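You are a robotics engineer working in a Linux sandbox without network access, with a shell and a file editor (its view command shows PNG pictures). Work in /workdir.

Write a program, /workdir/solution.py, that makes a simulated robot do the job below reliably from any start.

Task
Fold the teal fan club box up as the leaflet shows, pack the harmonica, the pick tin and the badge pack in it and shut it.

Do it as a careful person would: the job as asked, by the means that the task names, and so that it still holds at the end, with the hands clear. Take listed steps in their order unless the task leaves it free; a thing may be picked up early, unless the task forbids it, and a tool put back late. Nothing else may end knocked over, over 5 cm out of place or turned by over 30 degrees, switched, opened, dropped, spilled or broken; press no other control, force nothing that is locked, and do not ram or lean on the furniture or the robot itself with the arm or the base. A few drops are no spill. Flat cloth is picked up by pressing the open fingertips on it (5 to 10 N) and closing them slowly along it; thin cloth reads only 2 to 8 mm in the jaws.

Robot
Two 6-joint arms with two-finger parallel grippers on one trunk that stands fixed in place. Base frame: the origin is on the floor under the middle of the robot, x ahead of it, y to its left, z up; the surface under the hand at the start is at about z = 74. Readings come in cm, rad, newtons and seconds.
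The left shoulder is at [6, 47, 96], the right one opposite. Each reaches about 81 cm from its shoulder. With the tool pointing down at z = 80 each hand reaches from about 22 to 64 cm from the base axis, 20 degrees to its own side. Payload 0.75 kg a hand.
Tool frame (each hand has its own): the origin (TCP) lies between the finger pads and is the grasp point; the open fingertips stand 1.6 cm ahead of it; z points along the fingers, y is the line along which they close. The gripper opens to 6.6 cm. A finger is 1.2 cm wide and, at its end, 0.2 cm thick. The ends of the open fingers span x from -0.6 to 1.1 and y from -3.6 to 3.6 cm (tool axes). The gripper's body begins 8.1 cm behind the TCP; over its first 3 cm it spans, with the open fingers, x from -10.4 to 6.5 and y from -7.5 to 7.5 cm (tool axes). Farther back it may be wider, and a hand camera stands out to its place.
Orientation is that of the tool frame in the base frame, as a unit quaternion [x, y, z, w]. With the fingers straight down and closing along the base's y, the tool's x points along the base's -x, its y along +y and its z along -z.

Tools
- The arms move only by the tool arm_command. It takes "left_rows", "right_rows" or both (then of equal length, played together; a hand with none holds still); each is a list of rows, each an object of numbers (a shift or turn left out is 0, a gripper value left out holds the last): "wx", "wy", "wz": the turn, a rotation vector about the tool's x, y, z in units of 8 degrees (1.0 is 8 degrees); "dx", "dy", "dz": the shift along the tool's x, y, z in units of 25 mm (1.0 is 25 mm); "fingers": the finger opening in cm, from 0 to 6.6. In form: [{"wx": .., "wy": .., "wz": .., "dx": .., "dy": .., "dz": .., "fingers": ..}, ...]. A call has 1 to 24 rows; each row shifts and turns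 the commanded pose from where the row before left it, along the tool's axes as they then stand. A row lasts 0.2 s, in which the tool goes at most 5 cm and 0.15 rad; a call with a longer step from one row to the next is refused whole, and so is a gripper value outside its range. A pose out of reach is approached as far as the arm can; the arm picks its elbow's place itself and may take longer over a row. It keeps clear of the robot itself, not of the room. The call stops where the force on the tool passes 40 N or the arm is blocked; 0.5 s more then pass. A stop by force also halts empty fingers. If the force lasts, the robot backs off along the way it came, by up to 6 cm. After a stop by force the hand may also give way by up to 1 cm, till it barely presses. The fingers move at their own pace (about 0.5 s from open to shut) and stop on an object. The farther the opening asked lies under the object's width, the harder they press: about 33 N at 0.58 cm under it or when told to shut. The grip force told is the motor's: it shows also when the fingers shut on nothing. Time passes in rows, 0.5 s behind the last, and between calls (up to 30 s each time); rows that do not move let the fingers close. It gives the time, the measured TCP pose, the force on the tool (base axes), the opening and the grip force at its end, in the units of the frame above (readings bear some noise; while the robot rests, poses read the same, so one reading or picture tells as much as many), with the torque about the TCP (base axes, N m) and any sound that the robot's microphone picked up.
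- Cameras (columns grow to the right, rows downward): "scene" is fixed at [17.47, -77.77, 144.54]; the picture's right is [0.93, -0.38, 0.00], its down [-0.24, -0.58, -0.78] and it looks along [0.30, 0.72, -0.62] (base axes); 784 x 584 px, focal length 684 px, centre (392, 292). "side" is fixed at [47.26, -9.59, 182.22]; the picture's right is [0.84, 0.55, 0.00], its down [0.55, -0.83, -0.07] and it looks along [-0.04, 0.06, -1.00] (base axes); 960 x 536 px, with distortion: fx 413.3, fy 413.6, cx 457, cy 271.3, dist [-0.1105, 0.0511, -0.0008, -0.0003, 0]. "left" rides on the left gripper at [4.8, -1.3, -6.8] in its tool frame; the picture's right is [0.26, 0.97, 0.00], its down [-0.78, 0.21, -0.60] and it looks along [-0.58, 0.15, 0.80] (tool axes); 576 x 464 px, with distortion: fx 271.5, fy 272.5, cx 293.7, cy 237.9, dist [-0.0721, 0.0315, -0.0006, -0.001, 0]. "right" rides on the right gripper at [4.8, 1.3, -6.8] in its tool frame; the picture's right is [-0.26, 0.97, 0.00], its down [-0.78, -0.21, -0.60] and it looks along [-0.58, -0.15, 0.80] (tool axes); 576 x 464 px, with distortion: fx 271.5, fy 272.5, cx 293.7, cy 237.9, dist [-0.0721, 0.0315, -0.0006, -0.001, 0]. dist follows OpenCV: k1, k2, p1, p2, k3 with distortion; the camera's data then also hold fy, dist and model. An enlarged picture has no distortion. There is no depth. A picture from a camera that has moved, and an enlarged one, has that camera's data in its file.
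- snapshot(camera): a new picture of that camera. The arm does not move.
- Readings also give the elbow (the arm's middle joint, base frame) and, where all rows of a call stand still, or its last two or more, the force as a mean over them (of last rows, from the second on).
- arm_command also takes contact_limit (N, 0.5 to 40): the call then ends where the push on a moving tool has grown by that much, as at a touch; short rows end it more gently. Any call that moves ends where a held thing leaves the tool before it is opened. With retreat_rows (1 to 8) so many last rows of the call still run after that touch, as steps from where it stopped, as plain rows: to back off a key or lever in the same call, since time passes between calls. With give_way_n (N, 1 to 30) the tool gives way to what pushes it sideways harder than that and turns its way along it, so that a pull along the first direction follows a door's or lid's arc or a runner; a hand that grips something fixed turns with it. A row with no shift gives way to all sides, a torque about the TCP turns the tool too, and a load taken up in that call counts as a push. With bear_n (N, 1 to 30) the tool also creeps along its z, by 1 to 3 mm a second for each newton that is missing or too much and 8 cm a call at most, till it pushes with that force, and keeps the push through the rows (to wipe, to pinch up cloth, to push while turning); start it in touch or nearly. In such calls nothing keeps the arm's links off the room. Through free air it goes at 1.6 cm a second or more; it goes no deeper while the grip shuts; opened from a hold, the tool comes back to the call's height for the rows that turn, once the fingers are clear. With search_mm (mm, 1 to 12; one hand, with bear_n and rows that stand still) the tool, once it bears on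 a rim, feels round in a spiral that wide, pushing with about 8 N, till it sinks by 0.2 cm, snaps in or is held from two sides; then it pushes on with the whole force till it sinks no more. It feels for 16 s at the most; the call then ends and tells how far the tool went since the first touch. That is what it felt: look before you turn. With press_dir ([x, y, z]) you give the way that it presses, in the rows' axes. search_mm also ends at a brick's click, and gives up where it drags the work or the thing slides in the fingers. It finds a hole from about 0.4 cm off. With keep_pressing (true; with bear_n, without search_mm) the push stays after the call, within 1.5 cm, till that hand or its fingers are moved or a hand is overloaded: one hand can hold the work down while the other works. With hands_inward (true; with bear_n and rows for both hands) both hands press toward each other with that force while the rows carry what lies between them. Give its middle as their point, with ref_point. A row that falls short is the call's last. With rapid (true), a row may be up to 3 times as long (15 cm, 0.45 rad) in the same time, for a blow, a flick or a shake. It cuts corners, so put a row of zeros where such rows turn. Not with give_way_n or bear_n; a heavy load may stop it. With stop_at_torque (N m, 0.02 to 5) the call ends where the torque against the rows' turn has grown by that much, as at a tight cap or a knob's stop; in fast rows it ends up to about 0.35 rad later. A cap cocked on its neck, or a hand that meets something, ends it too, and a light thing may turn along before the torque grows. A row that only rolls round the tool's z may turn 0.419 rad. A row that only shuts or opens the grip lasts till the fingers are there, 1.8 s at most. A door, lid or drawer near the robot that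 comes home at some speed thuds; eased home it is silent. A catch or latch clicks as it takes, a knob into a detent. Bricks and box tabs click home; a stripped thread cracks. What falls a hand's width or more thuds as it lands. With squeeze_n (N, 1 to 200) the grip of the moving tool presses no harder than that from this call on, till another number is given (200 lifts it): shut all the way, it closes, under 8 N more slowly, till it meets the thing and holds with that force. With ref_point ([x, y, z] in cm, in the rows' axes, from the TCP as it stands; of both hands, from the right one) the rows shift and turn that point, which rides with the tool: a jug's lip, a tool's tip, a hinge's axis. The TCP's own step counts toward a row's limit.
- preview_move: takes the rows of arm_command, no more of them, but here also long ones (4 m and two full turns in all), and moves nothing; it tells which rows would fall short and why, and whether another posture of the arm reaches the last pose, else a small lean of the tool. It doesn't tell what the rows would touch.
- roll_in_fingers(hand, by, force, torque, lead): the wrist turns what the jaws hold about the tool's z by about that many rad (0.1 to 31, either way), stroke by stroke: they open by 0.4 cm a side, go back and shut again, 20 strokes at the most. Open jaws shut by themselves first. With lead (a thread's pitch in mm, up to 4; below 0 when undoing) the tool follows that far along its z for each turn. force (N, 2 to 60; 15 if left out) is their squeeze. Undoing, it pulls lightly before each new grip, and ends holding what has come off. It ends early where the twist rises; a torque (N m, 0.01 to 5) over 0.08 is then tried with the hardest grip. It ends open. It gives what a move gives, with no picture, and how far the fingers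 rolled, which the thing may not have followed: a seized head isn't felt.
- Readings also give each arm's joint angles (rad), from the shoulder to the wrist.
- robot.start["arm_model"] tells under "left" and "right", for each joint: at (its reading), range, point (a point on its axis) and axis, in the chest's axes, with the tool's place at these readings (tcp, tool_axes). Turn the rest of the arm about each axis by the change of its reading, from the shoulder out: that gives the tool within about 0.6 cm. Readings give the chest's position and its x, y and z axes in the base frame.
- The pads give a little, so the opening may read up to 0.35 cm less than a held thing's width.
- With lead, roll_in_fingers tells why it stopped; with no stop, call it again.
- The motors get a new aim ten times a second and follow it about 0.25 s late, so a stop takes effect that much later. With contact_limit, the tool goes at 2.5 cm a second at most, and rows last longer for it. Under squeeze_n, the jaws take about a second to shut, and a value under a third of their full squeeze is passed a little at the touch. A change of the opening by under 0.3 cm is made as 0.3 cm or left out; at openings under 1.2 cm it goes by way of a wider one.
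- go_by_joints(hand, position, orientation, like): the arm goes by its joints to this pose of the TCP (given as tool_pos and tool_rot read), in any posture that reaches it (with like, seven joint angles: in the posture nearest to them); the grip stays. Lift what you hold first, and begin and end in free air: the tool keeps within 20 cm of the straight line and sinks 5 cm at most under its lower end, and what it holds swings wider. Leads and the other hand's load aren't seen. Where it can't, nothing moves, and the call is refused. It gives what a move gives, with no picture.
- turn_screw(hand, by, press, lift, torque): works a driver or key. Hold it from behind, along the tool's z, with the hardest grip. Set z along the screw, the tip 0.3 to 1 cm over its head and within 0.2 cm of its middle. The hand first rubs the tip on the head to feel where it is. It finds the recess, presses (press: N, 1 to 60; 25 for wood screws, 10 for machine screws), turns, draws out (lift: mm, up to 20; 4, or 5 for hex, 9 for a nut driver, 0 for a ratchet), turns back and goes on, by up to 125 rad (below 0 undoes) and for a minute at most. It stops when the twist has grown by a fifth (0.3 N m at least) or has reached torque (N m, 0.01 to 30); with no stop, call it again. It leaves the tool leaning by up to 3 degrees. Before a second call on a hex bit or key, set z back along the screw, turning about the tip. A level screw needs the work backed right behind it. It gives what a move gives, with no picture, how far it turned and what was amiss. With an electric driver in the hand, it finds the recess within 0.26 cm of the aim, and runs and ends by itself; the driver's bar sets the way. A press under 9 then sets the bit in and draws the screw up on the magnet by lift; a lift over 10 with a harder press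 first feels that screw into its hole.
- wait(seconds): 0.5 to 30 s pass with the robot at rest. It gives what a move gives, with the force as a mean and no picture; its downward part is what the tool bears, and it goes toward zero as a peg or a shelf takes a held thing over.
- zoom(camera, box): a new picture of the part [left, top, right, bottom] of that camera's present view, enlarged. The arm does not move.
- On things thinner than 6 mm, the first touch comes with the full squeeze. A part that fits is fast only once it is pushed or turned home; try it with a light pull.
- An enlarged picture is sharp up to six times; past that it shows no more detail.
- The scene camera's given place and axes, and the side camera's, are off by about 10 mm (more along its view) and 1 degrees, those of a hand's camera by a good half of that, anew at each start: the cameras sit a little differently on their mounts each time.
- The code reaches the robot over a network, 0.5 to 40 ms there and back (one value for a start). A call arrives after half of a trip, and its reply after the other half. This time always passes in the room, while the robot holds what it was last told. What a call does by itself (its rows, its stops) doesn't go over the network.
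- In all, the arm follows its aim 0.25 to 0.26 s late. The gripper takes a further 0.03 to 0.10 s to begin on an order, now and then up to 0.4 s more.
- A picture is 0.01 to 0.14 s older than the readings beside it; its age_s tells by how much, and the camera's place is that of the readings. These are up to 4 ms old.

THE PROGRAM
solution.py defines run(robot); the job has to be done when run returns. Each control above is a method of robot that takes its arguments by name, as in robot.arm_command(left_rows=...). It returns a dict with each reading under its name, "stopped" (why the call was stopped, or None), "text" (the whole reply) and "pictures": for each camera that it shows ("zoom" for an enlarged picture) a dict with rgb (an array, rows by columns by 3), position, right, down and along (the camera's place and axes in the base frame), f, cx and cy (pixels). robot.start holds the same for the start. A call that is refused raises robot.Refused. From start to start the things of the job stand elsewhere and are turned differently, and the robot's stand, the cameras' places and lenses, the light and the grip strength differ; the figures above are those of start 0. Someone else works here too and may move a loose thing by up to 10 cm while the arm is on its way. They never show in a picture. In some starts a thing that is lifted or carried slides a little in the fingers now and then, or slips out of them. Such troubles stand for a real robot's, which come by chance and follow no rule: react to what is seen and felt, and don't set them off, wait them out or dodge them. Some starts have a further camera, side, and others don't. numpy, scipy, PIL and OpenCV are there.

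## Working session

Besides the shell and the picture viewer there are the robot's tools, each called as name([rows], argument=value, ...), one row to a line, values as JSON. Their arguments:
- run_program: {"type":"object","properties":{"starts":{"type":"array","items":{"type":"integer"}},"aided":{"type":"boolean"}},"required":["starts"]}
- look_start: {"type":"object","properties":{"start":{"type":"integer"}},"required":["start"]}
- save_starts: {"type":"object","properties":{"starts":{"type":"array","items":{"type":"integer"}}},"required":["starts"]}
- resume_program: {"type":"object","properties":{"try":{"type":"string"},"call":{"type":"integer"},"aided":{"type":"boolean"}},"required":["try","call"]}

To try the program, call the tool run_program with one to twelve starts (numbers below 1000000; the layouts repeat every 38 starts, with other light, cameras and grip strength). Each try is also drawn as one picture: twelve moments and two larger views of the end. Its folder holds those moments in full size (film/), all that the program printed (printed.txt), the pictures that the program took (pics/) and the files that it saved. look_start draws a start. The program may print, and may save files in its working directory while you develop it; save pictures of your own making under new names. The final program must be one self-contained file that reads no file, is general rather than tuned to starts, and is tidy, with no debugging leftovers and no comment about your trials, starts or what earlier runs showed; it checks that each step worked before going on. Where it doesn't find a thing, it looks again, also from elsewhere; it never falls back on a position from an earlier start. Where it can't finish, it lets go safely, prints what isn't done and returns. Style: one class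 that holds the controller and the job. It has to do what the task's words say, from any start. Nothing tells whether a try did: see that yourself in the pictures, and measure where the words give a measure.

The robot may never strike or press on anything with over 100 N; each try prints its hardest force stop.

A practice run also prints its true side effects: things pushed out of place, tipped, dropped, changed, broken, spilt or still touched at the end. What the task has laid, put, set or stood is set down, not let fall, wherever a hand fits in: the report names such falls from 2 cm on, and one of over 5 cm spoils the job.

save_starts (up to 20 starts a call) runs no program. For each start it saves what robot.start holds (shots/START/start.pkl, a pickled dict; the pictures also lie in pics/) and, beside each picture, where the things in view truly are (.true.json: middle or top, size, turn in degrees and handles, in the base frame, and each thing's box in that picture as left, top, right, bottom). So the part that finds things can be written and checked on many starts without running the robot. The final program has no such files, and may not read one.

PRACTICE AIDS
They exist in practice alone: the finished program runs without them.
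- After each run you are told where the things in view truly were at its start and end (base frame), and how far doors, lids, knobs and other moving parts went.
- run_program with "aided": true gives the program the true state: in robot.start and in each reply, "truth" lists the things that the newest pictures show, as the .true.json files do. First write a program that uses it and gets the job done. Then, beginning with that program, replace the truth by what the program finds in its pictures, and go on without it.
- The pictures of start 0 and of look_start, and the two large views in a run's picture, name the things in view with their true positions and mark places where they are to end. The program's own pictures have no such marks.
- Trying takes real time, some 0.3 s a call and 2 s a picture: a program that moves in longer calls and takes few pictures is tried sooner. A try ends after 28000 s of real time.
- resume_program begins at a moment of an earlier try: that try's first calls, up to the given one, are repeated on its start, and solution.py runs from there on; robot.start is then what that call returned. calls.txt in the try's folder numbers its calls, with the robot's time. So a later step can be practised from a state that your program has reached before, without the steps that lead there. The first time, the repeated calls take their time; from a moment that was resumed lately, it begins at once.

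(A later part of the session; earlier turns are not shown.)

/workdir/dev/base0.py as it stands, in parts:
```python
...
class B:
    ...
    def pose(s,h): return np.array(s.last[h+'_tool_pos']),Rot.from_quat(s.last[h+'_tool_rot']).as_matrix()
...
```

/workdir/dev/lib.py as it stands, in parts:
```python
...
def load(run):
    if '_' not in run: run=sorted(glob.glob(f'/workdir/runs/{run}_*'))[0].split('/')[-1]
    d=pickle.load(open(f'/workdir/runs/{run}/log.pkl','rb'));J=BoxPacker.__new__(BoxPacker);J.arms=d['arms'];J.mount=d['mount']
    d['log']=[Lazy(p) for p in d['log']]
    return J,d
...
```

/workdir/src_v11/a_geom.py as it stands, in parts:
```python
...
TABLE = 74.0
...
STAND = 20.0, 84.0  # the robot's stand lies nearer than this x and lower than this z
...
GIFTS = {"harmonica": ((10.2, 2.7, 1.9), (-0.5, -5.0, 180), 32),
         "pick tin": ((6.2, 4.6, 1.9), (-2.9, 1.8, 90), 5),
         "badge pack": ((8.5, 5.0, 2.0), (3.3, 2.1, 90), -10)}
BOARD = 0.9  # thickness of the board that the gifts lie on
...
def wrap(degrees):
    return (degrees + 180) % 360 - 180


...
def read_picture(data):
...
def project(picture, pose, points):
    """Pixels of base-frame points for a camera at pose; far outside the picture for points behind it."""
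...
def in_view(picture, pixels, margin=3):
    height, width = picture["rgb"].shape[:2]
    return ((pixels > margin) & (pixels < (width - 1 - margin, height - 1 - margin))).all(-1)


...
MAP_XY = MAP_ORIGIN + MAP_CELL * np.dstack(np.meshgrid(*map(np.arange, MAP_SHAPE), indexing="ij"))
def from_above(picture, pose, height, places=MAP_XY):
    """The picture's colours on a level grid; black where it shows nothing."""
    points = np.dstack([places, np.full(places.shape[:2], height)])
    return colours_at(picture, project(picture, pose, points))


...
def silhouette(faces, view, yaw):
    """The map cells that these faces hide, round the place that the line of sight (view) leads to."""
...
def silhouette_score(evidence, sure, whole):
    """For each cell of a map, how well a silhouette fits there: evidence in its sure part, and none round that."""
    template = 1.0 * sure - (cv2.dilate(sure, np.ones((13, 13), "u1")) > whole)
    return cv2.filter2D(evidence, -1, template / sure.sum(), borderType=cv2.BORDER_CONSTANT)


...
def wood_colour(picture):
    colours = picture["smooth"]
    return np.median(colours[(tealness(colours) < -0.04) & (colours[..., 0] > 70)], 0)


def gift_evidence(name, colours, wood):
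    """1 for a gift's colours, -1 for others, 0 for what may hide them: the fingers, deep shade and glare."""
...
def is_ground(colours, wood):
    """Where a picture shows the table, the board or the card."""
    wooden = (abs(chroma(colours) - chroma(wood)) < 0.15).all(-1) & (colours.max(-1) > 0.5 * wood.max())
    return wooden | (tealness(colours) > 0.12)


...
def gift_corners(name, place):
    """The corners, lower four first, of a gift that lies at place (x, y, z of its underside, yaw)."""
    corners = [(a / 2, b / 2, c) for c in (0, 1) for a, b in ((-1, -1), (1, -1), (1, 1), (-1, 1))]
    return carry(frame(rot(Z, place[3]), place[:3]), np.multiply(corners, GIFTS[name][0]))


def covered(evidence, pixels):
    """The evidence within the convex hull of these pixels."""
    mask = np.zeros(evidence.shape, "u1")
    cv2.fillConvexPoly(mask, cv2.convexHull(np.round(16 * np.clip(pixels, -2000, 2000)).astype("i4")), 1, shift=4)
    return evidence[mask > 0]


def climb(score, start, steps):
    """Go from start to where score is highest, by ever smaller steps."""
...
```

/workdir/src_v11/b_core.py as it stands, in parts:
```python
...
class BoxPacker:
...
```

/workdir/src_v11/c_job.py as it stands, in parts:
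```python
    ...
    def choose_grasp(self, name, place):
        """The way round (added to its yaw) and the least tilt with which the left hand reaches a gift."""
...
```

```bash
cd /workdir; for s in 29 34 37; do echo == $s; ls runs/079_start$s/pics | tail -5; ls runs/079_start$s/pics | wc -l; done; ls runs/079_start29; cat dev/show.py; cat dev/lib.py | head -60; cat dev/harness.py; cat dev/full.py
```

```text
== 29
996_scene.png
997_side.json
997_side.png
999_right.json
999_right.png
400
== 34
941_right.png
945_left.json
945_left.png
947_left.json
947_left.png
280
== 37
933_right.png
937_left.json
937_left.png
939_left.json
939_left.png
270
calls.txt
film
film.png
pics
printed.txt
solution.py
import sys;sys.path.insert(0,'/workdir/dev')
from lib import *
# show.py RUN calls... [RUN calls...] : logged pictures (scene ones cropped round the box), suffix d draws the estimate
ims=[]
for a in sys.argv[1:]:
    if '_' in a: J,d=load(a if 'start' in a else a.replace('_','_start'));r=a;continue
    p=min(d['log'],key=lambda p:abs(p['call']-int(a.rstrip('dt'))))
    s=p.get('after',p['state']).copy()
    if a.endswith('t'):
        for k in CREASES:
            if k in p['truth']: s[3+CREASES.index(k)]=p['truth'][k]['now']
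    im=draw(J,p,s) if a[-1] in 'dt' else (255*(p['rgb'][...,::-1]/255.)**.7).astype('u1')
    if p['camera'] in('scene','side'):
        c=project(p,J.camera(p,p['state']),carry(J.box(p['state']),[[0,0,4]]))[0];h=100 if p['camera']=='scene' else 70
        im=cv2.warpAffine(im,np.array([[232/h,0,288-232/h*c[0]],[0,232/h,232-232/h*c[1]]]),(576,464),flags=cv2.INTER_CUBIC)
    im=cv2.resize(im,(576,464));cv2.putText(im,f"{r} {p['call']} {p['camera']} {p.get('n','')}",(4,16),0,.6,(0,255,255),1);ims.append(im)
n=2 if len(ims)<5 else 3
while len(ims)%n:ims.append(ims[0]*0)
W=np.vstack([np.hstack(ims[i:i+n]) for i in range(0,len(ims),n)])
cv2.imwrite('/tmp/a.png',W if n==2 else cv2.resize(W,None,fx=.8,fy=.8,interpolation=cv2.INTER_AREA))
import pickle,json,types,time,sys,glob
exec(''.join(open(f).read() for f in sorted(glob.glob('/workdir/src/*.py'))))
np.set_printoptions(precision=2,suppress=True,linewidth=220)
class Lazy(dict):
    last=[None,None]
    def __missing__(s,k):
        if k!='smooth': raise KeyError(k)
        if Lazy.last[0] is not s['rgb']: Lazy.last[:]=s['rgb'],cv2.GaussianBlur(s['rgb'].astype('f4'),(0,0),.8)
        return Lazy.last[1]
def load(run):
    if '_' not in run: run=sorted(glob.glob(f'/workdir/runs/{run}_*'))[0].split('/')[-1]
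    d=pickle.load(open(f'/workdir/runs/{run}/log.pkl','rb'));J=BoxPacker.__new__(BoxPacker);J.arms=d['arms'];J.mount=d['mount']
    d['log']=[Lazy(p) for p in d['log']]
    return J,d
def draw(J,pic,state,col=(0,0,255),im=None):
    if im is None: im=(255*(pic['rgb'][...,::-1]/255.)**.7).astype('u1').copy()
    F=J.frames(state);i,l,px,n=visible_edges(pic,J.camera(pic,state),F)
    for p in px:cv2.circle(im,tuple((p*16).round().astype(int)),14,col,-1,cv2.LINE_AA,4)
    return im

import pickle, base64, zlib, traceback, time
np.set_printoptions(precision=2, suppress=True, linewidth=220)
SHORT = {'right side':'near','left side':'far','right front ear':'near front ear','left front ear':'far front ear','right back ear':'near back ear','left back ear':'far back ear','front wall':'front','wall top':'top','inner wall':'inner','back wall':'back','lid':'lid','lid flap':'flap','right lid wing':'near wing','left lid wing':'far wing'}
class Proxy:
    def __init__(s, robot, n0=0):
        s.r, s.start, s.Refused, s.n, s.truth, s.fresh = robot, robot.start, robot.Refused, n0, {}, {}
        s.take(robot.start)
    def take(s, r):
        if 'truth' in r:
            s.fresh = {}
            for o in r['truth']:
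                n = o['name'].replace('teal fan club box', '').strip() or 'box'
                s.truth[SHORT.get(n, n)] = s.fresh[SHORT.get(n, n)] = o
    def __getattr__(s, name):
        def f(**k):
            s.n += 1
            r = getattr(s.r, name)(**k); s.take(r)
            if r.get('stopped'): print('   STOPPED call', s.n, r['stopped'])
            for l in r['text'].split('\n'):
                if any(w in l.lower() for w in ('sound', 'click', 'thud', 'hear', 'short', 'crack')): print('   NOTE call', s.n, l[:200])
            return r
        return f
class Dev(BoxPacker):
    def __init__(s, robot, saved=None):
        s.log, s.moves = [], []
        if saved:
            s.__dict__.update(min(pickle.loads(zlib.decompress(base64.b64decode(saved))), key=lambda d: abs(d['reading']['time']-robot.start['time'])+np.abs(np.subtract(d['reading']['right_tool_pos'], robot.start['right_tool_pos'])).sum()*(not globals().get('MOCK')))); s.robot = Proxy(robot, s.n0)
            s.__dict__.setdefault('holding', dict.fromkeys(HANDS)); s.__dict__.setdefault('shown', 0)
            if 'slack' not in s.__dict__: s.slack={h:np.zeros(6) for h in HANDS}; s.learnt={h:np.zeros((2,6)) for h in HANDS}
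        else:
            BoxPacker.__init__(s, Proxy(robot))
    def checkpoint(s, name):
        s.n0 = s.robot.n
        d = {k: v for k, v in s.__dict__.items() if k not in ('robot', 'log', 'moves')}
        d['reading'] = {k: v for k, v in s.reading.items() if k not in ('pictures', 'truth')}
        pickle.dump(d, open(f'ck_{name}.pkl', 'wb')); print('== checkpoint', name, 'call', s.n0, 't', s.reading['time'])
    def play(s, rows, **o):
        ok = BoxPacker.play(s, rows, **o)
        for h in rows: s.moves.append((s.robot.n, h, s.aim[h].copy(), s.slack[h].copy(), s.read_joints(h), s.read_pose(h), s.command[h].copy(), s.reading[h+'_ft_force']+s.reading[h+'_ft_torque']))
        return ok
    def snap(s, name):
        p = BoxPacker.snap(s, name); p['call'] = s.robot.n
        s.log.append(dict({k: v for k, v in p.items() if k != 'smooth'}, state=s.state.copy(), cover=s.cover.copy(), truth=dict(s.robot.fresh), reading={k: v for k, v in s.reading.items() if k not in ('pictures', 'truth', 'text')}))
        return p
    def correct(s, p, *a, **k):
        n = BoxPacker.correct(s, p, *a, **k)
        if s.log and s.log[-1].get('call') == p.get('call'): s.log[-1].update(after=s.state.copy(), n=n)
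        return n
    def tr(s, tag=''):
        t = s.robot.fresh; b = t.get('box')
        print('  ', tag, 'call', s.robot.n, 'true', b and (b['centre'], wrap(b['yaw']+180), b['tilt']), {k: round(t[k]['now']) for k in CREASES if k in t and abs(t[k]['now']) >= .5}, 'est', s.state[BOX])
    def cheat(s):
        for k in CREASES:
            if k in s.robot.fresh: s.state[3+CREASES.index(k)] = s.robot.fresh[k]['now']
    def say(s, hand, tag='', point=(0, 0, TIP)):
        T = s.tool(hand); A = s.forward(hand, s.aim[hand]+s.joint_errors(hand))[0]; I = inverse(s.box())
        print('  ', tag, hand, 'aim', carry(I@A, point), 'is', carry(I@T, point), 'F', np.array(s.reading[hand+'_ft_force'])@s.box()[:3,:3], 'w', s.reading[hand+'_grip_width'], s.reading[hand+'_grasp_force'])
    def peek(s, tag, hand='right', part=(0.25, 0, TIP), cam='scene'):
        s.snap(cam); t = s.robot.fresh; b = t.get('box'); T = s.tool(hand); A = s.forward(hand, s.aim[hand]+s.joint_errors(hand))[0]; I = inverse(s.box())
        print(' ', tag, s.robot.n, b and (*b['centre'], wrap(b['yaw']+180), b['tilt']), {k: round(t[k]['now'],1) for k in CREASES if k in t and abs(t[k]['now']) >= .7}, 'aim', carry(I@A, part), 'is', carry(I@T, part), 'F', (np.array(s.reading[hand+'_ft_force'])@s.box()[:3,:3]).round(0), 'w', s.reading[hand+'_grip_width'], s.reading[hand+'_grasp_force'])
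    def dump(s):
        pickle.dump(dict(log=s.log, moves=s.moves, arms=s.arms, mount=s.mount), open('log.pkl', 'wb'))
def run(robot):
    j = Dev(robot, SAVED)
    try: experiment(j)
    except Trouble: print('Not done'); j.withdraw()
    except Exception: print(traceback.format_exc())
    j.dump(); print('\n' * 3000)
def note(s, tag, hand='right', do=True):
    fresh = s.log and s.log[-1]['call'] == s.robot.n
    if not do or not (fresh or getattr(s, 'step', 0) in VERBOSE or tag.split()[0] in ('hitch', 'end', 'locked', 'seated', 'shut', 'creep', 'edge')): return
    if s.robot.truth:
        if not fresh: s.snap(getattr(s, 'notecam', 'scene'))
        t = s.robot.fresh; b = t.get('box')
    else: t = {}; b = None
    A = s.forward(hand, s.aim[hand]+s.joint_errors(hand))[0]; I = inverse(s.box())
    print(' ', tag, s.robot.n, b and (*b['centre'], wrap(b['yaw']+180), b['tilt']), changed(s, t), 'aim', carry(I@A, (.25,0,TIP)), 'is', s.tip(hand), 'F', (np.array(s.reading[hand+'_ft_force'])@s.box()[:3,:3]).round(0), 'w', s.width(hand), s.squeeze(hand))
def changed(s, t):
    last = s.__dict__.setdefault('last', {}); out = {}
    for k in CREASES:
        if k in t and abs(t[k]['now']-last.get(k, 0)) >= 1.5: out[k] = last[k] = round(t[k]['now'], 1)
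    for k in GIFTS:
        if k in t and np.abs(np.subtract(t[k]['centre'], last.get(k, 0))).max() > .25: last[k] = t[k]['centre']; out[k] = (*t[k]['centre'], t[k]['yaw'], t[k]['tilt'])
    return out
Dev.note = note
def est(s):
    t = s.robot.truth
    print('   est', s.state[BOX].round(1), {k: (round(s.fold(k)), round(s.doubt(k))) for k in CREASES if k in t and (abs(s.fold(k)-t[k]['now']) > 3 or s.doubt(k) > 4)})
Dev.est = est
VERBOSE = ()
def steps(j, a=None, b=99):
    if a is None: a = getattr(j, 'step', -1) + 1
    P = list(j.plan())
    if a == 0: j.find_blank()
    for k in range(a, min(b, len(P))):
        print('##', k, P[k][0]); j.step = k; j.attempt(*P[k]); j.checkpoint(f's{k+1}')
    if b >= len(P): j.withdraw(); j.note('end'); print('FINAL', {k: round(j.robot.truth[k]['now']) for k in CREASES if k in j.robot.truth})
VERBOSE=()
def experiment(j): steps(j)
```

View /workdir/runs/079_start29/film.png

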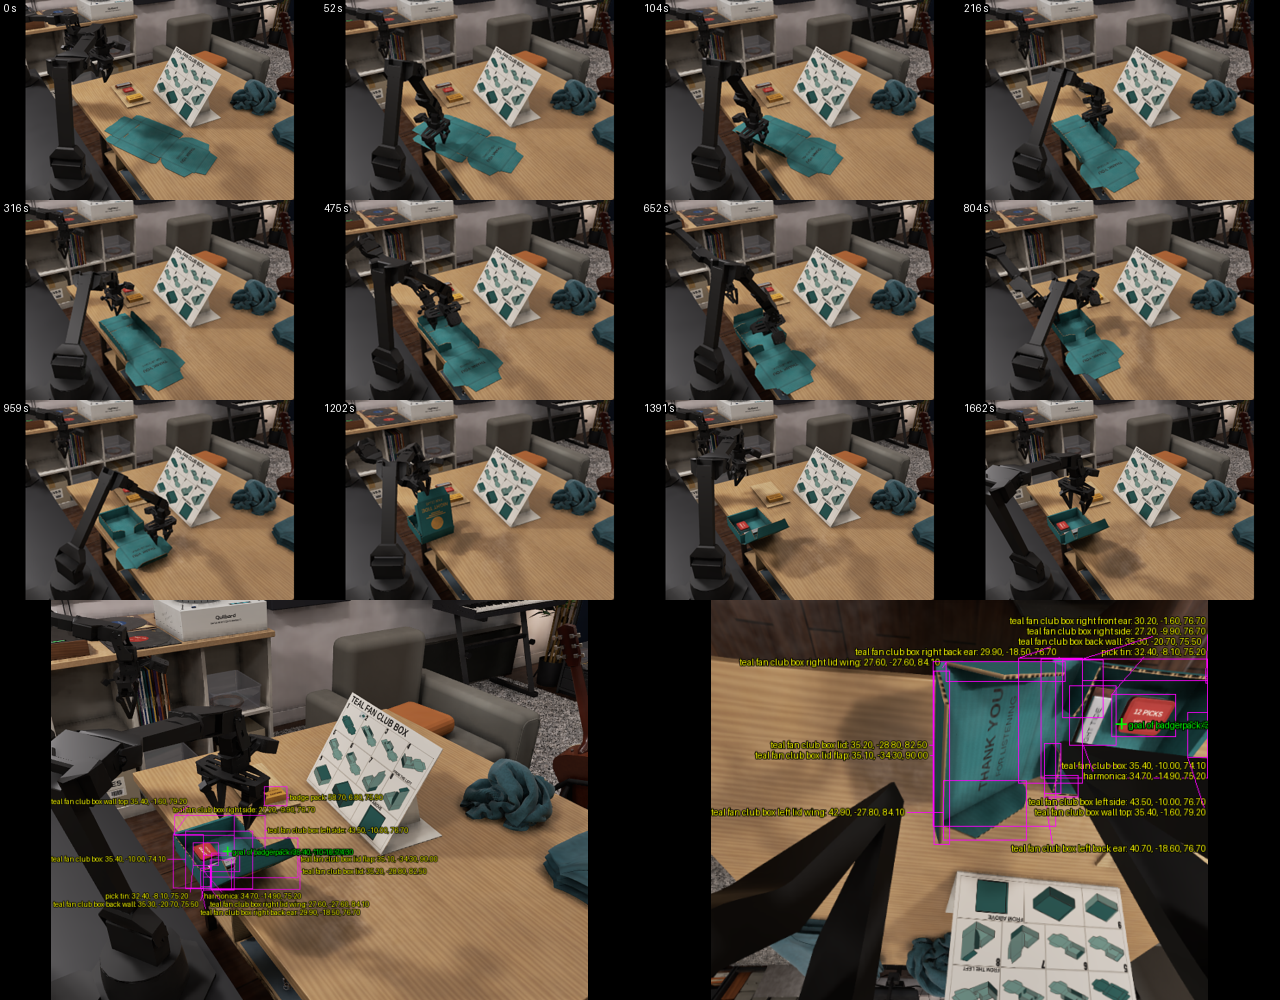

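```bash
cd /workdir && ls runs/079_start29/pics | grep left.png | sort -n | tail -70 | tr '\n' ' '; echo; tail -n 160 runs/079_start29/calls.txt | head -70 | cut -c1-150; cat runs/079_start29/pics/$(ls runs/079_start29/pics | grep left.json | sort -n | tail -1)
```

```text
842_left.png 844_left.png 846_left.png 848_left.png 850_left.png 852_left.png 868_left.png 870_left.png 872_left.png 874_left.png 876_left.png 878_left.png 880_left.png 882_left.png 884_left.png 886_left.png 888_left.png 890_left.png 892_left.png 894_left.png 896_left.png 898_left.png 913_left.png 915_left.png 917_left.png 919_left.png 921_left.png 923_left.png 925_left.png 927_left.png 929_left.png 931_left.png 933_left.png 935_left.png 937_left.png 939_left.png 941_left.png 943_left.png 958_left.png 960_left.png 962_left.png 964_left.png 966_left.png 968_left.png 970_left.png 972_left.png 974_left.png 976_left.png 978_left.png 980_left.png 982_left.png 984_left.png 986_left.png 988_left.png 1003_left.png 1005_left.png 1007_left.png 1009_left.png 1011_left.png 1013_left.png 1015_left.png 1017_left.png 1019_left.png 1021_left.png 1023_left.png 1025_left.png 1027_left.png 1029_left.png 1031_left.png 1033_left.png 
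823 1422.0 s arm_command
824 1422.1 s snapshot
825 1425.2 s arm_command
826 1425.2 s snapshot
827 1428.3 s arm_command
828 1428.3 s snapshot
829 1431.3 s arm_command
830 1431.3 s snapshot
831 1434.4 s arm_command
832 1434.4 s snapshot
833 1437.5 s arm_command
834 1437.6 s snapshot
835 1441.5 s arm_command
836 1441.5 s snapshot
837 1444.6 s arm_command
838 1444.7 s snapshot
839 1447.8 s arm_command
840 1447.8 s snapshot
841 1450.9 s arm_command
842 1450.9 s snapshot
843 1451.8 s go_by_joints
844 1453.4 s arm_command
845 1454.1 s go_by_joints
846 1456.3 s arm_command
847 1457.0 s go_by_joints
848 1459.6 s arm_command
849 1459.6 s snapshot
850 1459.7 s snapshot
851 1459.7 s snapshot
852 1464.3 s arm_command
853 1464.4 s snapshot
854 1468.7 s arm_command
855 1469.4 s go_by_joints
856 1471.4 s arm_command
857 1471.4 s snapshot
858 1474.5 s arm_command
859 1474.5 s snapshot
860 1477.7 s arm_command
861 1477.7 s snapshot
862 1480.8 s arm_command
863 1480.8 s snapshot
864 1483.9 s arm_command
865 1484.0 s snapshot
866 1487.1 s arm_command
867 1487.1 s snapshot
868 1490.2 s arm_command
869 1490.3 s snapshot
870 1493.4 s arm_command
871 1493.4 s snapshot
872 1496.5 s arm_command
873 1496.6 s snapshot
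874 1499.5 s arm_command
875 1499.5 s snapshot
876 1502.6 s arm_command
877 1502.7 s snapshot
878 1505.8 s arm_command
879 1505.8 s snapshot
880 1509.7 s arm_command
881 1509.7 s snapshot
882 1512.9 s arm_command
883 1512.9 s snapshot
884 1516.0 s arm_command
885 1516.0 s snapshot
886 1519.1 s arm_command
887 1519.2 s snapshot
888 1520.0 s go_by_joints
889 1521.7 s arm_command
890 1522.5 s go_by_joints
891 1524.6 s arm_command
892 1525.4 s go_by_joints
{"position": [42.47, 25.23, 104.7], "right": [0.7342, 0.6683, -0.12], "down": [0.6284, -0.6018, 0.4929], "along": [0.2572, -0.4373, -0.8618], "f": 271.5, "cx": 293.7, "cy": 237.9, "fy": 272.5, "dist": [-0.0721, 0.0315, -0.0006, -0.001, 0], "model": "radial", "age_s": 0.108}
```

```bash
cd /workdir && cat > dev/mont.py <<'E'
import sys,cv2,numpy as np
# mont.py RUNDIR cols scale names...
d,n,sc=sys.argv[1],int(sys.argv[2]),float(sys.argv[3]);ims=[]
for a in sys.argv[4:]:
    f=a if '_' in a else a+'_left'
    im=cv2.resize(cv2.imread(f'/workdir/runs/{d}/pics/{f}.png'),(576,464));cv2.putText(im,f,(4,24),0,.9,(0,255,255),2);ims.append(im)
while len(ims)%n:ims.append(ims[0]*0)
cv2.imwrite('/tmp/a.png',cv2.resize(np.vstack([np.hstack(ims[i:i+n]) for i in range(0,len(ims),n)]),None,fx=sc,fy=sc,interpolation=cv2.INTER_AREA))
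E
python3 dev/mont.py 079_start29 4 0.55 $(seq 1003 2 1033)
```

```text
(no output)
```

View /tmp/a.png

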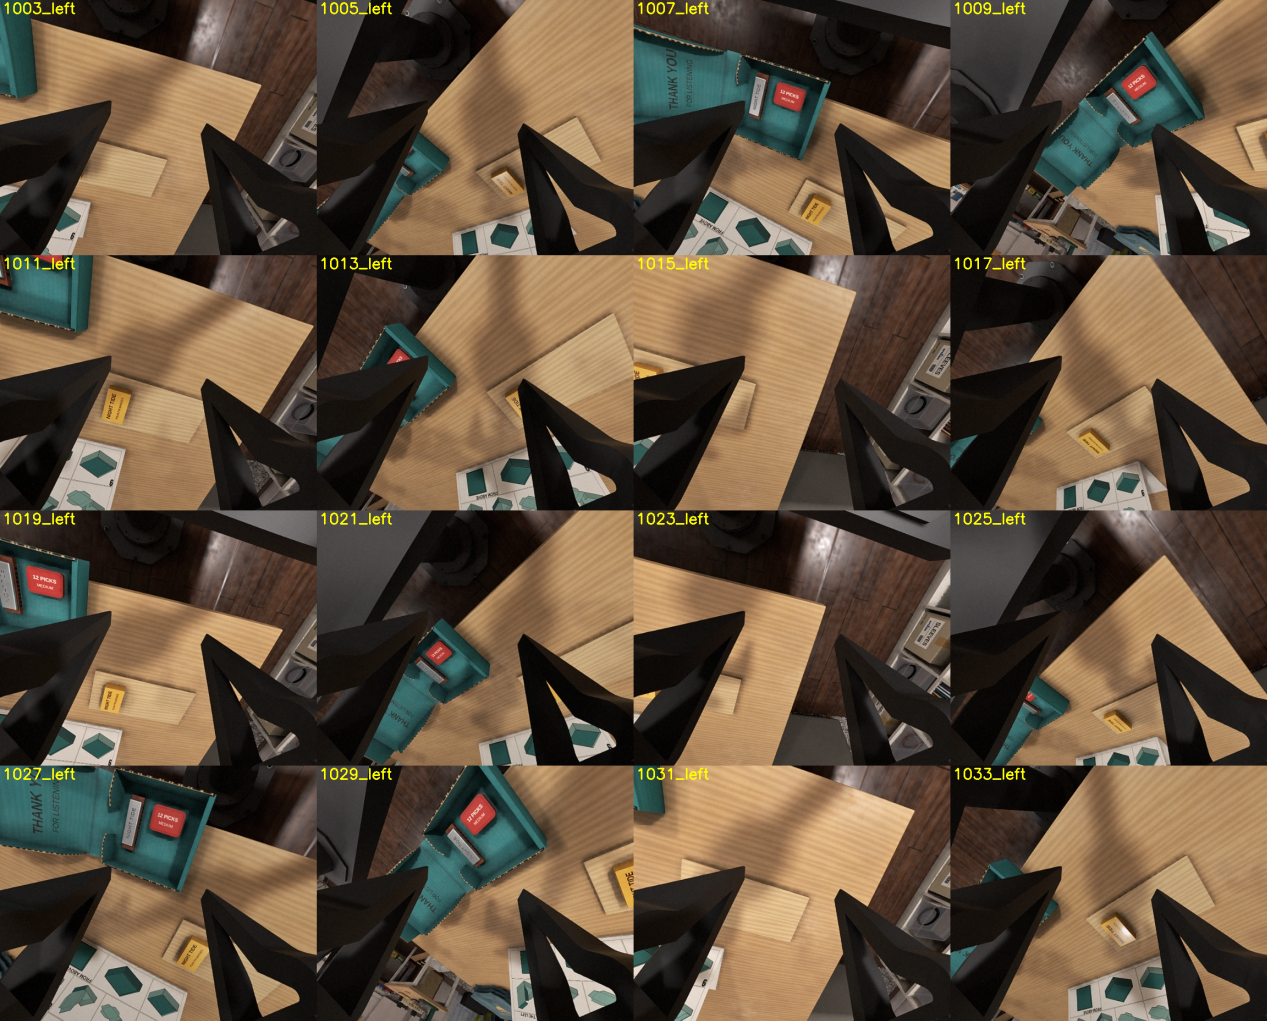

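```bash
cd /workdir && cat > dev/spot.py <<'E'
import sys;sys.path.insert(0,'/workdir/dev')
from lib import *
def pic(run,n):
    d=json.load(open(f'/workdir/runs/{run}/pics/{n}.json'));d['rgb']=cv2.imread(f'/workdir/runs/{run}/pics/{n}.png')[...,::-1].copy();return read_picture(d)
if __name__=='__main__':
    run=sys.argv[1];name=sys.argv[2]
    import os
    first=sorted(f for f in os.listdir(f'/workdir/runs/{run}/pics') if f.endswith('left.png'))[0];print(first)
    wood=wood_colour(pic(run,first[:-4]));print('wood',wood);ims=[]
    for n in sys.argv[3:]:
        picture=pic(run,n+'_left');pose=picture['pose']
        evidence = np.maximum(0, gift_evidence(name, from_above(picture, pose, TABLE + 2.2), wood))
        yaws, top = np.arange(0, 180, 10), gift_corners(name, np.zeros(4))[None, :4]
        below = (np.linalg.norm(MAP_XY - pose[:2, 3], axis=2) < 1.3 * (pose[2, 3] - TABLE)) & (MAP_XY[..., 0] > STAND[0])
        masks = [silhouette(top, -Z, yaw) for yaw in yaws]
        scores = np.array([silhouette_score(evidence, mask, mask) for mask in masks]) * below
        best, row, column = np.unravel_index(scores.argmax(), scores.shape)
        near = *MAP_XY[row, column], TABLE + BOARD / 2, yaws[best]
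        evidence = gift_evidence(name, picture["smooth"], wood)
        def pixels(place, scale=1):
            corners = gift_corners(name, place)
            return project(picture, pose, corners + (scale - 1) * (corners - corners.mean(0)))
        def score(place):
            return covered(evidence, pixels(place)).sum() if -0.3 < place[2] - TABLE < BOARD + 0.3 else -np.inf
        sight = near[:3] - pose[:3, 3]
        place = climb(score, near, [(1, 0, 0, 0), (0, 1, 0, 0), (*sight / sight[2], 0), (0, 0, 0, 12)])
        own, around = (covered(evidence, pixels(place, scale)) > 0 for scale in (1, 1.5))
        print(n,np.array(near),round(scores.max(),2),place,'view',in_view(picture, pixels(place)).sum(),'own',own.mean().round(2),'around',(around.sum()/max(1,own.sum())).round(2),'ground',covered(is_ground(picture["smooth"], wood), pixels(place, 1.5)).mean().round(2))
        im=picture['rgb'][...,::-1].copy();im[evidence>0]=(255,0,255);cv2.polylines(im,[cv2.convexHull(pixels(place).astype('i4'))],1,(0,255,0));ims.append(im)
    while len(ims)%3:ims.append(ims[0]*0)
    cv2.imwrite('/tmp/a.png',cv2.resize(np.vstack([np.hstack(ims[i:i+3]) for i in range(0,len(ims),3)]),None,fx=.75,fy=.75))
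E
python3 dev/spot.py 079_start29 "badge pack" 1007 1011 1017 1019 1025 1027
```

```text
000_left.png
wood [169.6  130.24  94.92]
1007 [60.5   4.5  74.45  0.  ] 0.61 [61.18  4.23 75.19 -6.  ] view 8 own 0.99 around 1.03 ground 0.52
1011 [ 59.5    5.    74.45 170.  ] 0.82 [ 59.91   5.    75.13 170.84] view 8 own 0.99 around 1.01 ground 0.53
1017 [ 58.     5.    74.45 160.  ] 0.72 [ 58.57   4.11  74.32 169.  ] view 8 own 0.99 around 1.01 ground 0.54
1019 [ 59.5    4.    74.45 170.  ] 0.66 [ 60.2    4.03  75.19 172.16] view 8 own 0.99 around 1.05 ground 0.52
1025 [ 58.5   45.    74.45 100.  ] 0.01 [ 62.26  48.91  74.95 124.  ] view 2 own 0.0 around 19.0 ground 0.03
1027 [60.5   4.5  74.45  0.  ] 0.74 [61.04  4.58 74.7  -6.  ] view 8 own 0.96 around 1.02 ground 0.39
```

View /tmp/a.png

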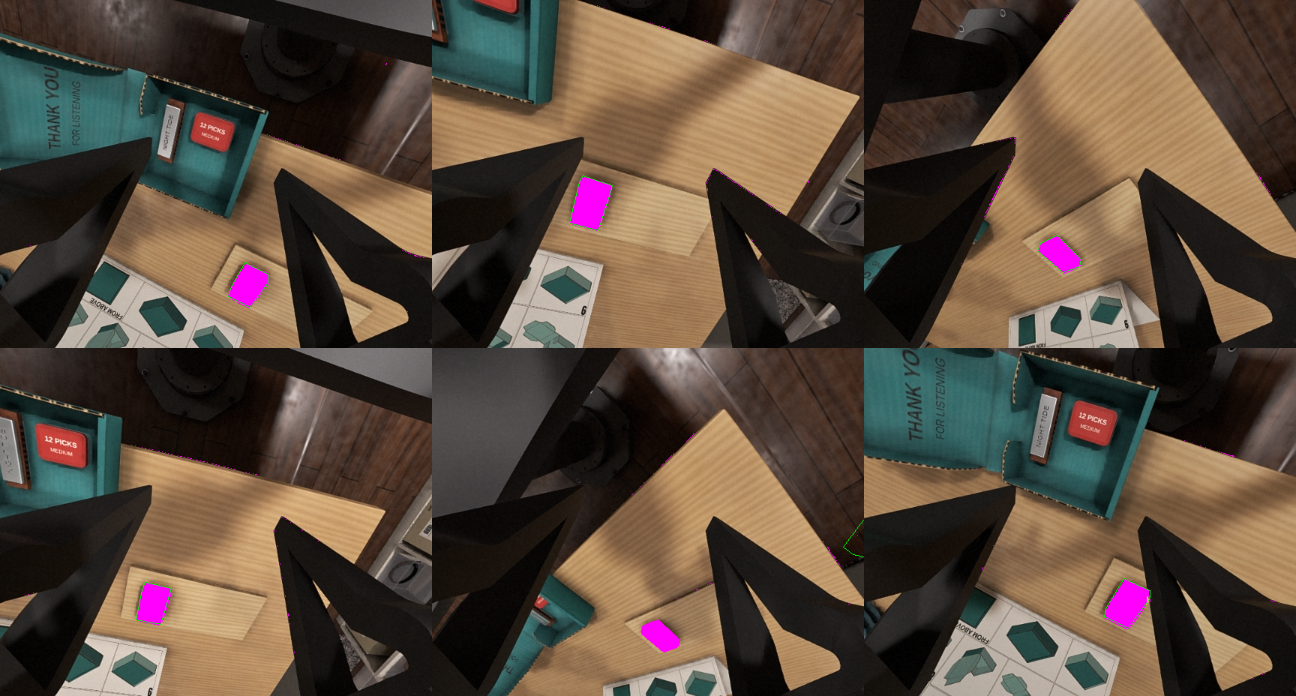

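save_starts(starts=[20,21,22,23,24,25,26,27,28,29,30,31,32,33,34,35,36,37])

```text
shots/20: start.pkl, pics/000_scene.true.json, pics/000_right.true.json, pics/000_left.true.json, pics/000_side.true.json
shots/21: start.pkl, pics/000_scene.true.json, pics/000_right.true.json, pics/000_left.true.json, pics/000_side.true.json
shots/22: start.pkl, pics/000_scene.true.json, pics/000_right.true.json, pics/000_left.true.json, pics/000_side.true.json
shots/23: start.pkl, pics/000_scene.true.json, pics/000_right.true.json, pics/000_left.true.json, pics/000_side.true.json
shots/24: start.pkl, pics/000_scene.true.json, pics/000_right.true.json, pics/000_left.true.json, pics/000_side.true.json
shots/25: start.pkl, pics/000_scene.true.json, pics/000_right.true.json, pics/000_left.true.json, pics/000_side.true.json
shots/26: start.pkl, pics/000_scene.true.json, pics/000_right.true.json, pics/000_left.true.json, pics/000_side.true.json
shots/27: start.pkl, pics/000_scene.true.json, pics/000_right.true.json, pics/000_left.true.json, pics/000_side.true.json
shots/28: start.pkl, pics/000_scene.true.json, pics/000_right.true.json, pics/000_left.true.json, pics/000_side.true.json
shots/29: start.pkl, pics/000_scene.true.json, pics/000_right.true.json, pics/000_left.true.json, pics/000_side.true.json
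shots/30: start.pkl, pics/000_scene.true.json, pics/000_right.true.json, pics/000_left.true.json, pics/000_side.true.json
shots/31: start.pkl, pics/000_scene.true.json, pics/000_right.true.json, pics/000_left.true.json, pics/000_side.true.json
shots/32: start.pkl, pics/000_scene.true.json, pics/000_right.true.json, pics/000_left.true.json, pics/000_side.true.json
shots/33: start.pkl, pics/000_scene.true.json, pics/000_right.true.json, pics/000_left.true.json, pics/000_side.true.json
shots/34: start.pkl, pics/000_scene.true.json, pics/000_right.true.json, pics/000_left.true.json, pics/000_side.true.json
shots/35: start.pkl, pics/000_scene.true.json, pics/000_right.true.json, pics/000_left.true.json, pics/000_side.true.json
shots/36: start.pkl, pics/000_scene.true.json, pics/000_right.true.json, pics/000_left.true.json, pics/000_side.true.json
shots/37: start.pkl, pics/000_scene.true.json, pics/000_right.true.json, pics/000_left.true.json, pics/000_side.true.json
```

```bash
cd /workdir && cat dev/mock.py | head -70; ls shots/34/pics; python3 -c "
import json
for o in json.load(open('/workdir/shots/34/pics/000_scene.true.json')):
    if 'box' not in o['name']: print(o)
"
```

```text
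# kinematic dry run of solution.py: mock.py START [true box x y yaw]
import sys,pickle,os,io,contextlib,json
import numpy as np
G={};exec(open('/workdir/solution.py').read(),G);globals().update({k:v for k,v in G.items() if not k.startswith('__')})
os.makedirs('/tmp/mock',exist_ok=True);os.chdir('/tmp/mock')
from scipy.spatial import cKDTree
def cub(x,y,z):
    g=[np.linspace(a,b,int(abs(b-a)/1.)+2) for a,b in(x,y,z)];p=np.stack(np.meshgrid(*g),-1).reshape(-1,3)
    return p[np.any([(p[:,k]==g[k][0])|(p[:,k]==g[k][-1]) for k in range(3)],0)]
BODY=np.vstack([cub((-3,3),(-7.5,7.5),(-8.1,-11)),cub((-10.4,-3),(-2.5,2.5),(-8.1,-13)),cub((3.5,6.5),(-2.6,2.6),(-5.8,-8.3)),cub((-3,3),(-3,3),(-11,-22))])
def hull(w):
    f=[(0.3+a*(.5+.37*t),sg*(w/2+b*(.2+.44*t)),TIP-t) for t in np.arange(0,8,1.) for a in(-1,0,1) for b in(0,1) for sg in(-1,1)]
    return np.vstack([BODY,f])
CARD=[]
for k,n in enumerate(NAMES):
    g=np.stack(np.meshgrid(np.arange(-14,14,.5),np.arange(-35,20,.5)),-1).reshape(-1,2);g=np.vstack([g[within(PANELS[n][3],g)],EDGE_PLACE[EDGE_PANEL==k,:2]]);CARD.append(np.c_[g,0*g[:,0]])
JOB=[];W={}
_i=G['Dev'].__init__
def init(s,*a): JOB.append(s);_i(s,*a)
G['Dev'].__init__=init
_par=G['Dev'].pinch_and_roll;import glob
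G['Dev'].squeeze=lambda s,h:5
G['Dev'].width=lambda s,h:max(.3,s.reading[h+'_grip_width'])
def _note(s,t,h='right',d=1):
    m.tag=t
    if t.startswith('press'): s.clicks=2
G['Dev'].note=_note
G['Dev'].load=lambda s,h:21
G['Dev'].est=lambda s:0
G['Dev'].holds_gift=lambda s:True
G['Dev'].is_shut=lambda s,f=G['Dev'].is_shut:(f(s),True)[1]
G['Dev'].slid_by=lambda s,n,p:0
TR={o['name']:o for f in glob.glob(f'/workdir/shots/{sys.argv[1]}/pics/*.true.json') for o in json.load(open(f))['things']}
G['Dev'].spot_gift=lambda s,n,p,near=None:np.array([*TR[n]['centre'][:2],74.9,TR[n]['yaw']] if near is None else near,float)
G['Dev'].pinch_and_roll=lambda s,o,sp,span,a,most,lim:(_par(s,o,sp,span,a,most,lim),min(lim,a+most+25))[1]
def _track(s,p,*a,**k):
    for n in CREASES:
        if s.doubt(n)>4: s.expect(n,getattr(s,'mockrest',{}).get(n,s.fold(n)+27*('ear' in n)+5*(n in SIGN)+11*('wing' in n)),1)
    return 100
G['Dev'].correct=_track
class Mock:
    Refused=RuntimeError
    def __init__(s,d):
        d['truth']=[dict(name=n,now=60) for n in CREASES]
        s.start=d;s.J=BoxPacker(s);s.q={h:s.J.read_joints(h) for h in HANDS};s.c={h:s.J.read_pose(h) for h in HANDS};s.w={h:6.6 for h in HANDS};s.t=0;s.n=0
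        if SAVED:
            v=min(pickle.loads(zlib.decompress(base64.b64decode(SAVED))),key=lambda d:d['reading']['time']);s.c=dict(v['command']);s.q=dict(v['aim']);s.w={h:v['reading'][h+'_grip_width'] for h in HANDS};s.n=v['n0']
    def reply(s):
        s.n+=1;r=dict(s.start,time=s.t,text='',stopped=None);r.pop('truth',0)
        for h in HANDS:
            q=s.q[h]-s.J.softness(h,s.q[h]).mean(0);T=s.J.forward(h,q)[0]
            r.update({h+'_tool_pos':T[:3,3],h+'_tool_rot':Rotation.from_matrix(T[:3,:3]).as_quat(),h+'_joint angles':np.insert(q,2,0),h+'_grip_width':s.w[h]})
        return r
    def arm_command(s,left_rows=None,right_rows=None,**k):
        R=dict(left=left_rows,right=right_rows);n=max(len(r or[]) for r in R.values());assert n<=24;worst=[99,99,99,99,99];C=cKDTree(np.vstack([carry(f,c) for f,c in zip(JOB[0].frames(),CARD)]))
        for i in range(n):
            for h in HANDS:
                if R[h]:
                    r=R[h][i];x=np.r_[[r.get(a,0)*2.5 for a in('dx','dy','dz')],[np.radians(r.get(a,0)*8) for a in('wx','wy','wz')]]
                    assert np.linalg.norm(x[:3])<=5 and np.linalg.norm(x[3:])<=.15
                    s.c[h]=s.c[h]@twist(x);q=s.J.solve(h,s.c[h],s.q[h]);s.w[h]=r.get('fingers',s.w[h])
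                    if q is None:print('MOCK unreachable',s.n+1,h)
                    else:s.q[h]=q
            T={h:s.J.forward(h,s.q[h]-s.J.softness(h,s.q[h]).mean(0)+JOB[0].joint_errors(h))[0] for h in HANDS};P={h:carry(T[h],hull(s.w[h])) for h in HANDS};A=np.vstack(list(P.values()));B=np.vstack([p[:len(BODY)] for p in P.values()])
            worst=np.minimum(worst,[cKDTree(P['left']).query(P['right'],distance_upper_bound=6)[0].min(),np.hypot(np.maximum(A[:,0]-18.5,0),np.maximum(A[:,2]-83,0)).min(),B[:,2].min()-74,C.query(B,distance_upper_bound=6)[0].min(),np.r_[A[A[:,1]>7,2],99].min()-76.9])
        st=getattr(JOB[0],'step',0);W[st]=np.minimum(W.get(st,9),worst)
        if len(sys.argv)>2 and st==int(sys.argv[2]) and (worst<[2.3,1.2,1.2,1.2,1.2]).any():print('MOCK call',s.n+1,'after',getattr(s,'tag',''),worst)
        s.t+=.5+.2*n;return s.reply()
    def go_by_joints(s,hand,position,orientation,like=None):
        s.c[hand]=frame(Rotation.from_quat(orientation).as_matrix(),position);s.q[hand]=s.J.solve(hand,s.c[hand],s.q[hand]);return s.reply()
000_left.json
000_left.png
000_left.true.json
000_right.json
000_right.png
000_right.true.json
000_scene.json
000_scene.png
000_scene.true.json
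000_side.json
000_side.png
000_side.true.jsonTraceback (most recent call last):
  File "<string>", line 4, in <module>
    if 'box' not in o['name']: print(o)
                    ~^^^^^^^^
TypeError: string indices must be integers, not 'str'
```

```bash
cd /workdir && cat > dev/reach.py <<'E'
import sys;sys.path.insert(0,'/workdir/dev')
from lib import *
rows=[]
for s in range(38):
    d=pickle.load(open(f'/workdir/shots/{s}/start.pkl','rb'));J=BoxPacker(types.SimpleNamespace(start=d))
    TR={o['name']:o for f in glob.glob(f'/workdir/shots/{s}/pics/*.true.json') for o in json.load(open(f))['things']}
    out=[]
    for n in GIFTS:
        if n not in TR: out.append('-');continue
        p=np.array([*TR[n]['centre'][:2],74.9,TR[n]['yaw']]);a=p[:2]-J.arms['left']['points'][0][:2]
        try: t=J.choose_grasp(n,p)[1]
        except Hitch: t='X'
        out.append(f"({p[0]:.0f},{p[1]:.0f}) r{np.linalg.norm(a):.1f} rel{wrap(2*(p[3]-np.degrees(np.arctan2(a[1],a[0]))))/2:.0f} t{t}")
    print(s,' | '.join(out))
    if s==34:
        for n,o in TR.items():
            if 'teal' not in n: print('    ',n,o['centre'],o.get('size'),o.get('yaw'))
        print(J.arms['left']['points'],J.arms['left']['range'])
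E
python3 dev/reach.py
```

```text
0 (33,19) r38.8 rel-19 t0 | (40,22) r42.1 rel-30 t0 | (49,26) r47.5 rel-40 t0
1 (40,33) r36.7 rel50 t0 | (44,26) r43.1 rel57 t0 | (48,18) r51.3 rel63 t0
2 (49,20) r51.1 rel-53 t0 | (41,19) r45.0 rel-46 t0 | (32,18) r38.7 rel-36 t0
3 (39,10) r49.6 rel-26 t0 | (46,12) r53.7 rel-34 t0 | (56,14) r59.5 rel-41 t0
4 (44,15) r49.7 rel-1 t0 | (49,21) r50.5 rel-10 t0 | (56,28) r53.1 rel-20 t0
5 (47,26) r45.7 rel-21 t0 | (41,20) r43.6 rel-11 t0 | (34,14) r43.0 rel2 t0
6 (56,34) r51.4 rel20 t0 | (56,26) r54.7 rel28 t0 | (57,17) r59.7 rel36 t0
7 (37,14) r44.8 rel-48 t0 | (44,14) r51.0 rel-54 t0 | (54,13) r59.0 rel-59 t0
8 (42,33) r38.2 rel-87 t0 | (49,31) r46.2 rel-88 t0 | (58,28) r55.7 rel-88 t0
9 (47,24) r47.6 rel69 t0 | (42,30) r40.2 rel64 t0 | (36,37) r31.9 rel57 t0
10 (51,36) r46.5 rel20 t0 | (52,28) r49.8 rel29 t0 | (53,18) r55.0 rel37 t0
11 (51,19) r52.9 rel-76 t0 | (43,21) r45.2 rel-73 t0 | (34,24) r36.2 rel-68 t0
12 (40,20) r43.6 rel-56 t0 | (48,20) r50.4 rel-61 t0 | (58,19) r58.9 rel-65 t0
13 (36,26) r36.6 rel-76 t0 | (44,24) r44.4 rel-78 t0 | (53,20) r53.7 rel-80 t0
14 (32,11) r44.6 rel-2 t0 | (39,15) r45.6 rel-12 t0 | (47,21) r48.4 rel-23 t0
15 (41,22) r43.3 rel-62 t0 | (49,21) r50.5 rel-66 t0 | (58,19) r59.3 rel-70 t0
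16 (41,25) r41.6 rel23 t0 | (40,17) r45.3 rel33 t0 | (38,8) r51.0 rel42 t0
17 (30,40) r25.0 rel77 t0 | (37,36) r32.9 rel81 t0 | (45,32) r42.2 rel83 t0
18 (47,38) r41.7 rel-22 t0 | (42,32) r39.4 rel-11 t0 | (37,24) r38.7 rel3 t0
19 (38,37) r33.7 rel51 t0 | (43,30) r40.1 rel58 t0 | (48,23) r48.5 rel64 t0
20 (58,21) r58.3 rel-27 t0 | (52,16) r55.1 rel-19 t0 | (44,11) r52.8 rel-9 t0
21 (48,26) r47.2 rel-17 t0 | (43,20) r45.6 rel-7 t0 | (36,13) r45.5 rel5 t0
22 (31,13) r42.3 rel6 t0 | (37,18) r42.2 rel-5 t0 | (44,25) r44.1 rel-17 t0
23 (30,28) r30.3 rel-50 t0 | (38,28) r36.8 rel-58 t0 | (47,29) r45.1 rel-64 t0
24 (37,32) r34.4 rel64 t0 | (42,26) r41.7 rel69 t0 | (48,19) r50.7 rel72 t0
25 (36,4) r51.9 rel59 t0 | (35,12) r45.1 rel54 t0 | (34,22) r37.8 rel45 t0
26 (41,26) r41.2 rel-86 t0 | (48,22) r49.1 rel-87 t0 | (57,18) r58.6 rel-88 t8
27 (32,19) r38.4 rel7 t0 | (37,25) r38.2 rel-5 t0 | (43,32) r40.1 rel-18 t0
28 (31,13) r42.1 rel27 t0 | (34,20) r39.0 rel17 t0 | (38,28) r37.4 rel3 t0
29 (60,24) r59.0 rel17 t0 | (60,16) r61.8 rel24 t0 | (59,7) r66.3 rel31 t16
30 (44,38) r39.0 rel1 t0 | (42,30) r39.9 rel13 t0 | (40,21) r43.0 rel25 t0
31 (46,13) r52.6 rel78 t0 | (42,20) r44.7 rel75 t0 | (36,27) r35.7 rel72 t0
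32 (62,30) r58.5 rel-44 t0 | (55,26) r53.3 rel-37 t0 | (47,21) r48.2 rel-28 t0
33 (50,12) r55.8 rel16 t0 | (53,20) r54.1 rel8 t-8 | (56,28) r53.6 rel-3 t8
34 (54,26) r52.9 rel-81 t0 | (62,24) r60.9 rel-82 t-8 | (71,21) r70.2 rel-83 tX
     harmonica [54.4, 25.7, 75.8] [10.2, 2.7, 1.9] -105.0
     pick tin [62.2, 23.6, 75.8] [6.2, 4.6, 1.9] -105.0
     badge pack [71.3, 21.1, 75.9] [8.5, 5.0, 2.0] -105.0
[[  6.    47.    91.17]
 [  6.    47.    95.98]
 [ 12.49  39.14 124.82]
 [ 25.2   23.77 126.22]
 [ 31.56  16.08 126.93]
 [ 31.45  16.21 116.45]] [[-3.05  3.05]
 [-1.82  1.22]
 [ 0.03  3.11]
 [-3.05  3.05]
 [-1.83  2.2 ]
 [-3.05  3.05]]
35 (34,23) r36.9 rel49 t0 | (33,31) r31.3 rel39 t0 | (32,41) r26.3 rel23 t0
36 (31,26) r33.1 rel-70 t0 | (39,23) r40.7 rel-74 t0 | (48,20) r50.0 rel-77 t0
37 (67,18) r67.3 rel-63 t-24 | (59,18) r60.2 rel-60 t0 | (49,18) r52.2 rel-55 t0
```

```bash
cd /workdir && ls runs/079_start37/pics | grep left.png | sort -n | tail -22 | tr '\n' ' '; echo;  ls runs/079_start34/pics | grep left.png | sort -n | tail -42 | tr '\n' ' '
```

```text
422_left.png 434_left.png 436_left.png 446_left.png 448_left.png 461_left.png 472_left.png 521_left.png 824_left.png 852_left.png 854_left.png 856_left.png 858_left.png 864_left.png 886_left.png 888_left.png 903_left.png 905_left.png 920_left.png 922_left.png 937_left.png 939_left.png 
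224_left.png 225_left.png 296_left.png 365_left.png 375_left.png 378_left.png 388_left.png 402_left.png 414_left.png 466_left.png 743_left.png 773_left.png 775_left.png 777_left.png 779_left.png 783_left.png 796_left.png 798_left.png 810_left.png 812_left.png 814_left.png 816_left.png 818_left.png 824_left.png 843_left.png 845_left.png 847_left.png 849_left.png 854_left.png 865_left.png 867_left.png 875_left.png 877_left.png 879_left.png 894_left.png 896_left.png 911_left.png 913_left.png 928_left.png 930_left.png 945_left.png 947_left.png 
```

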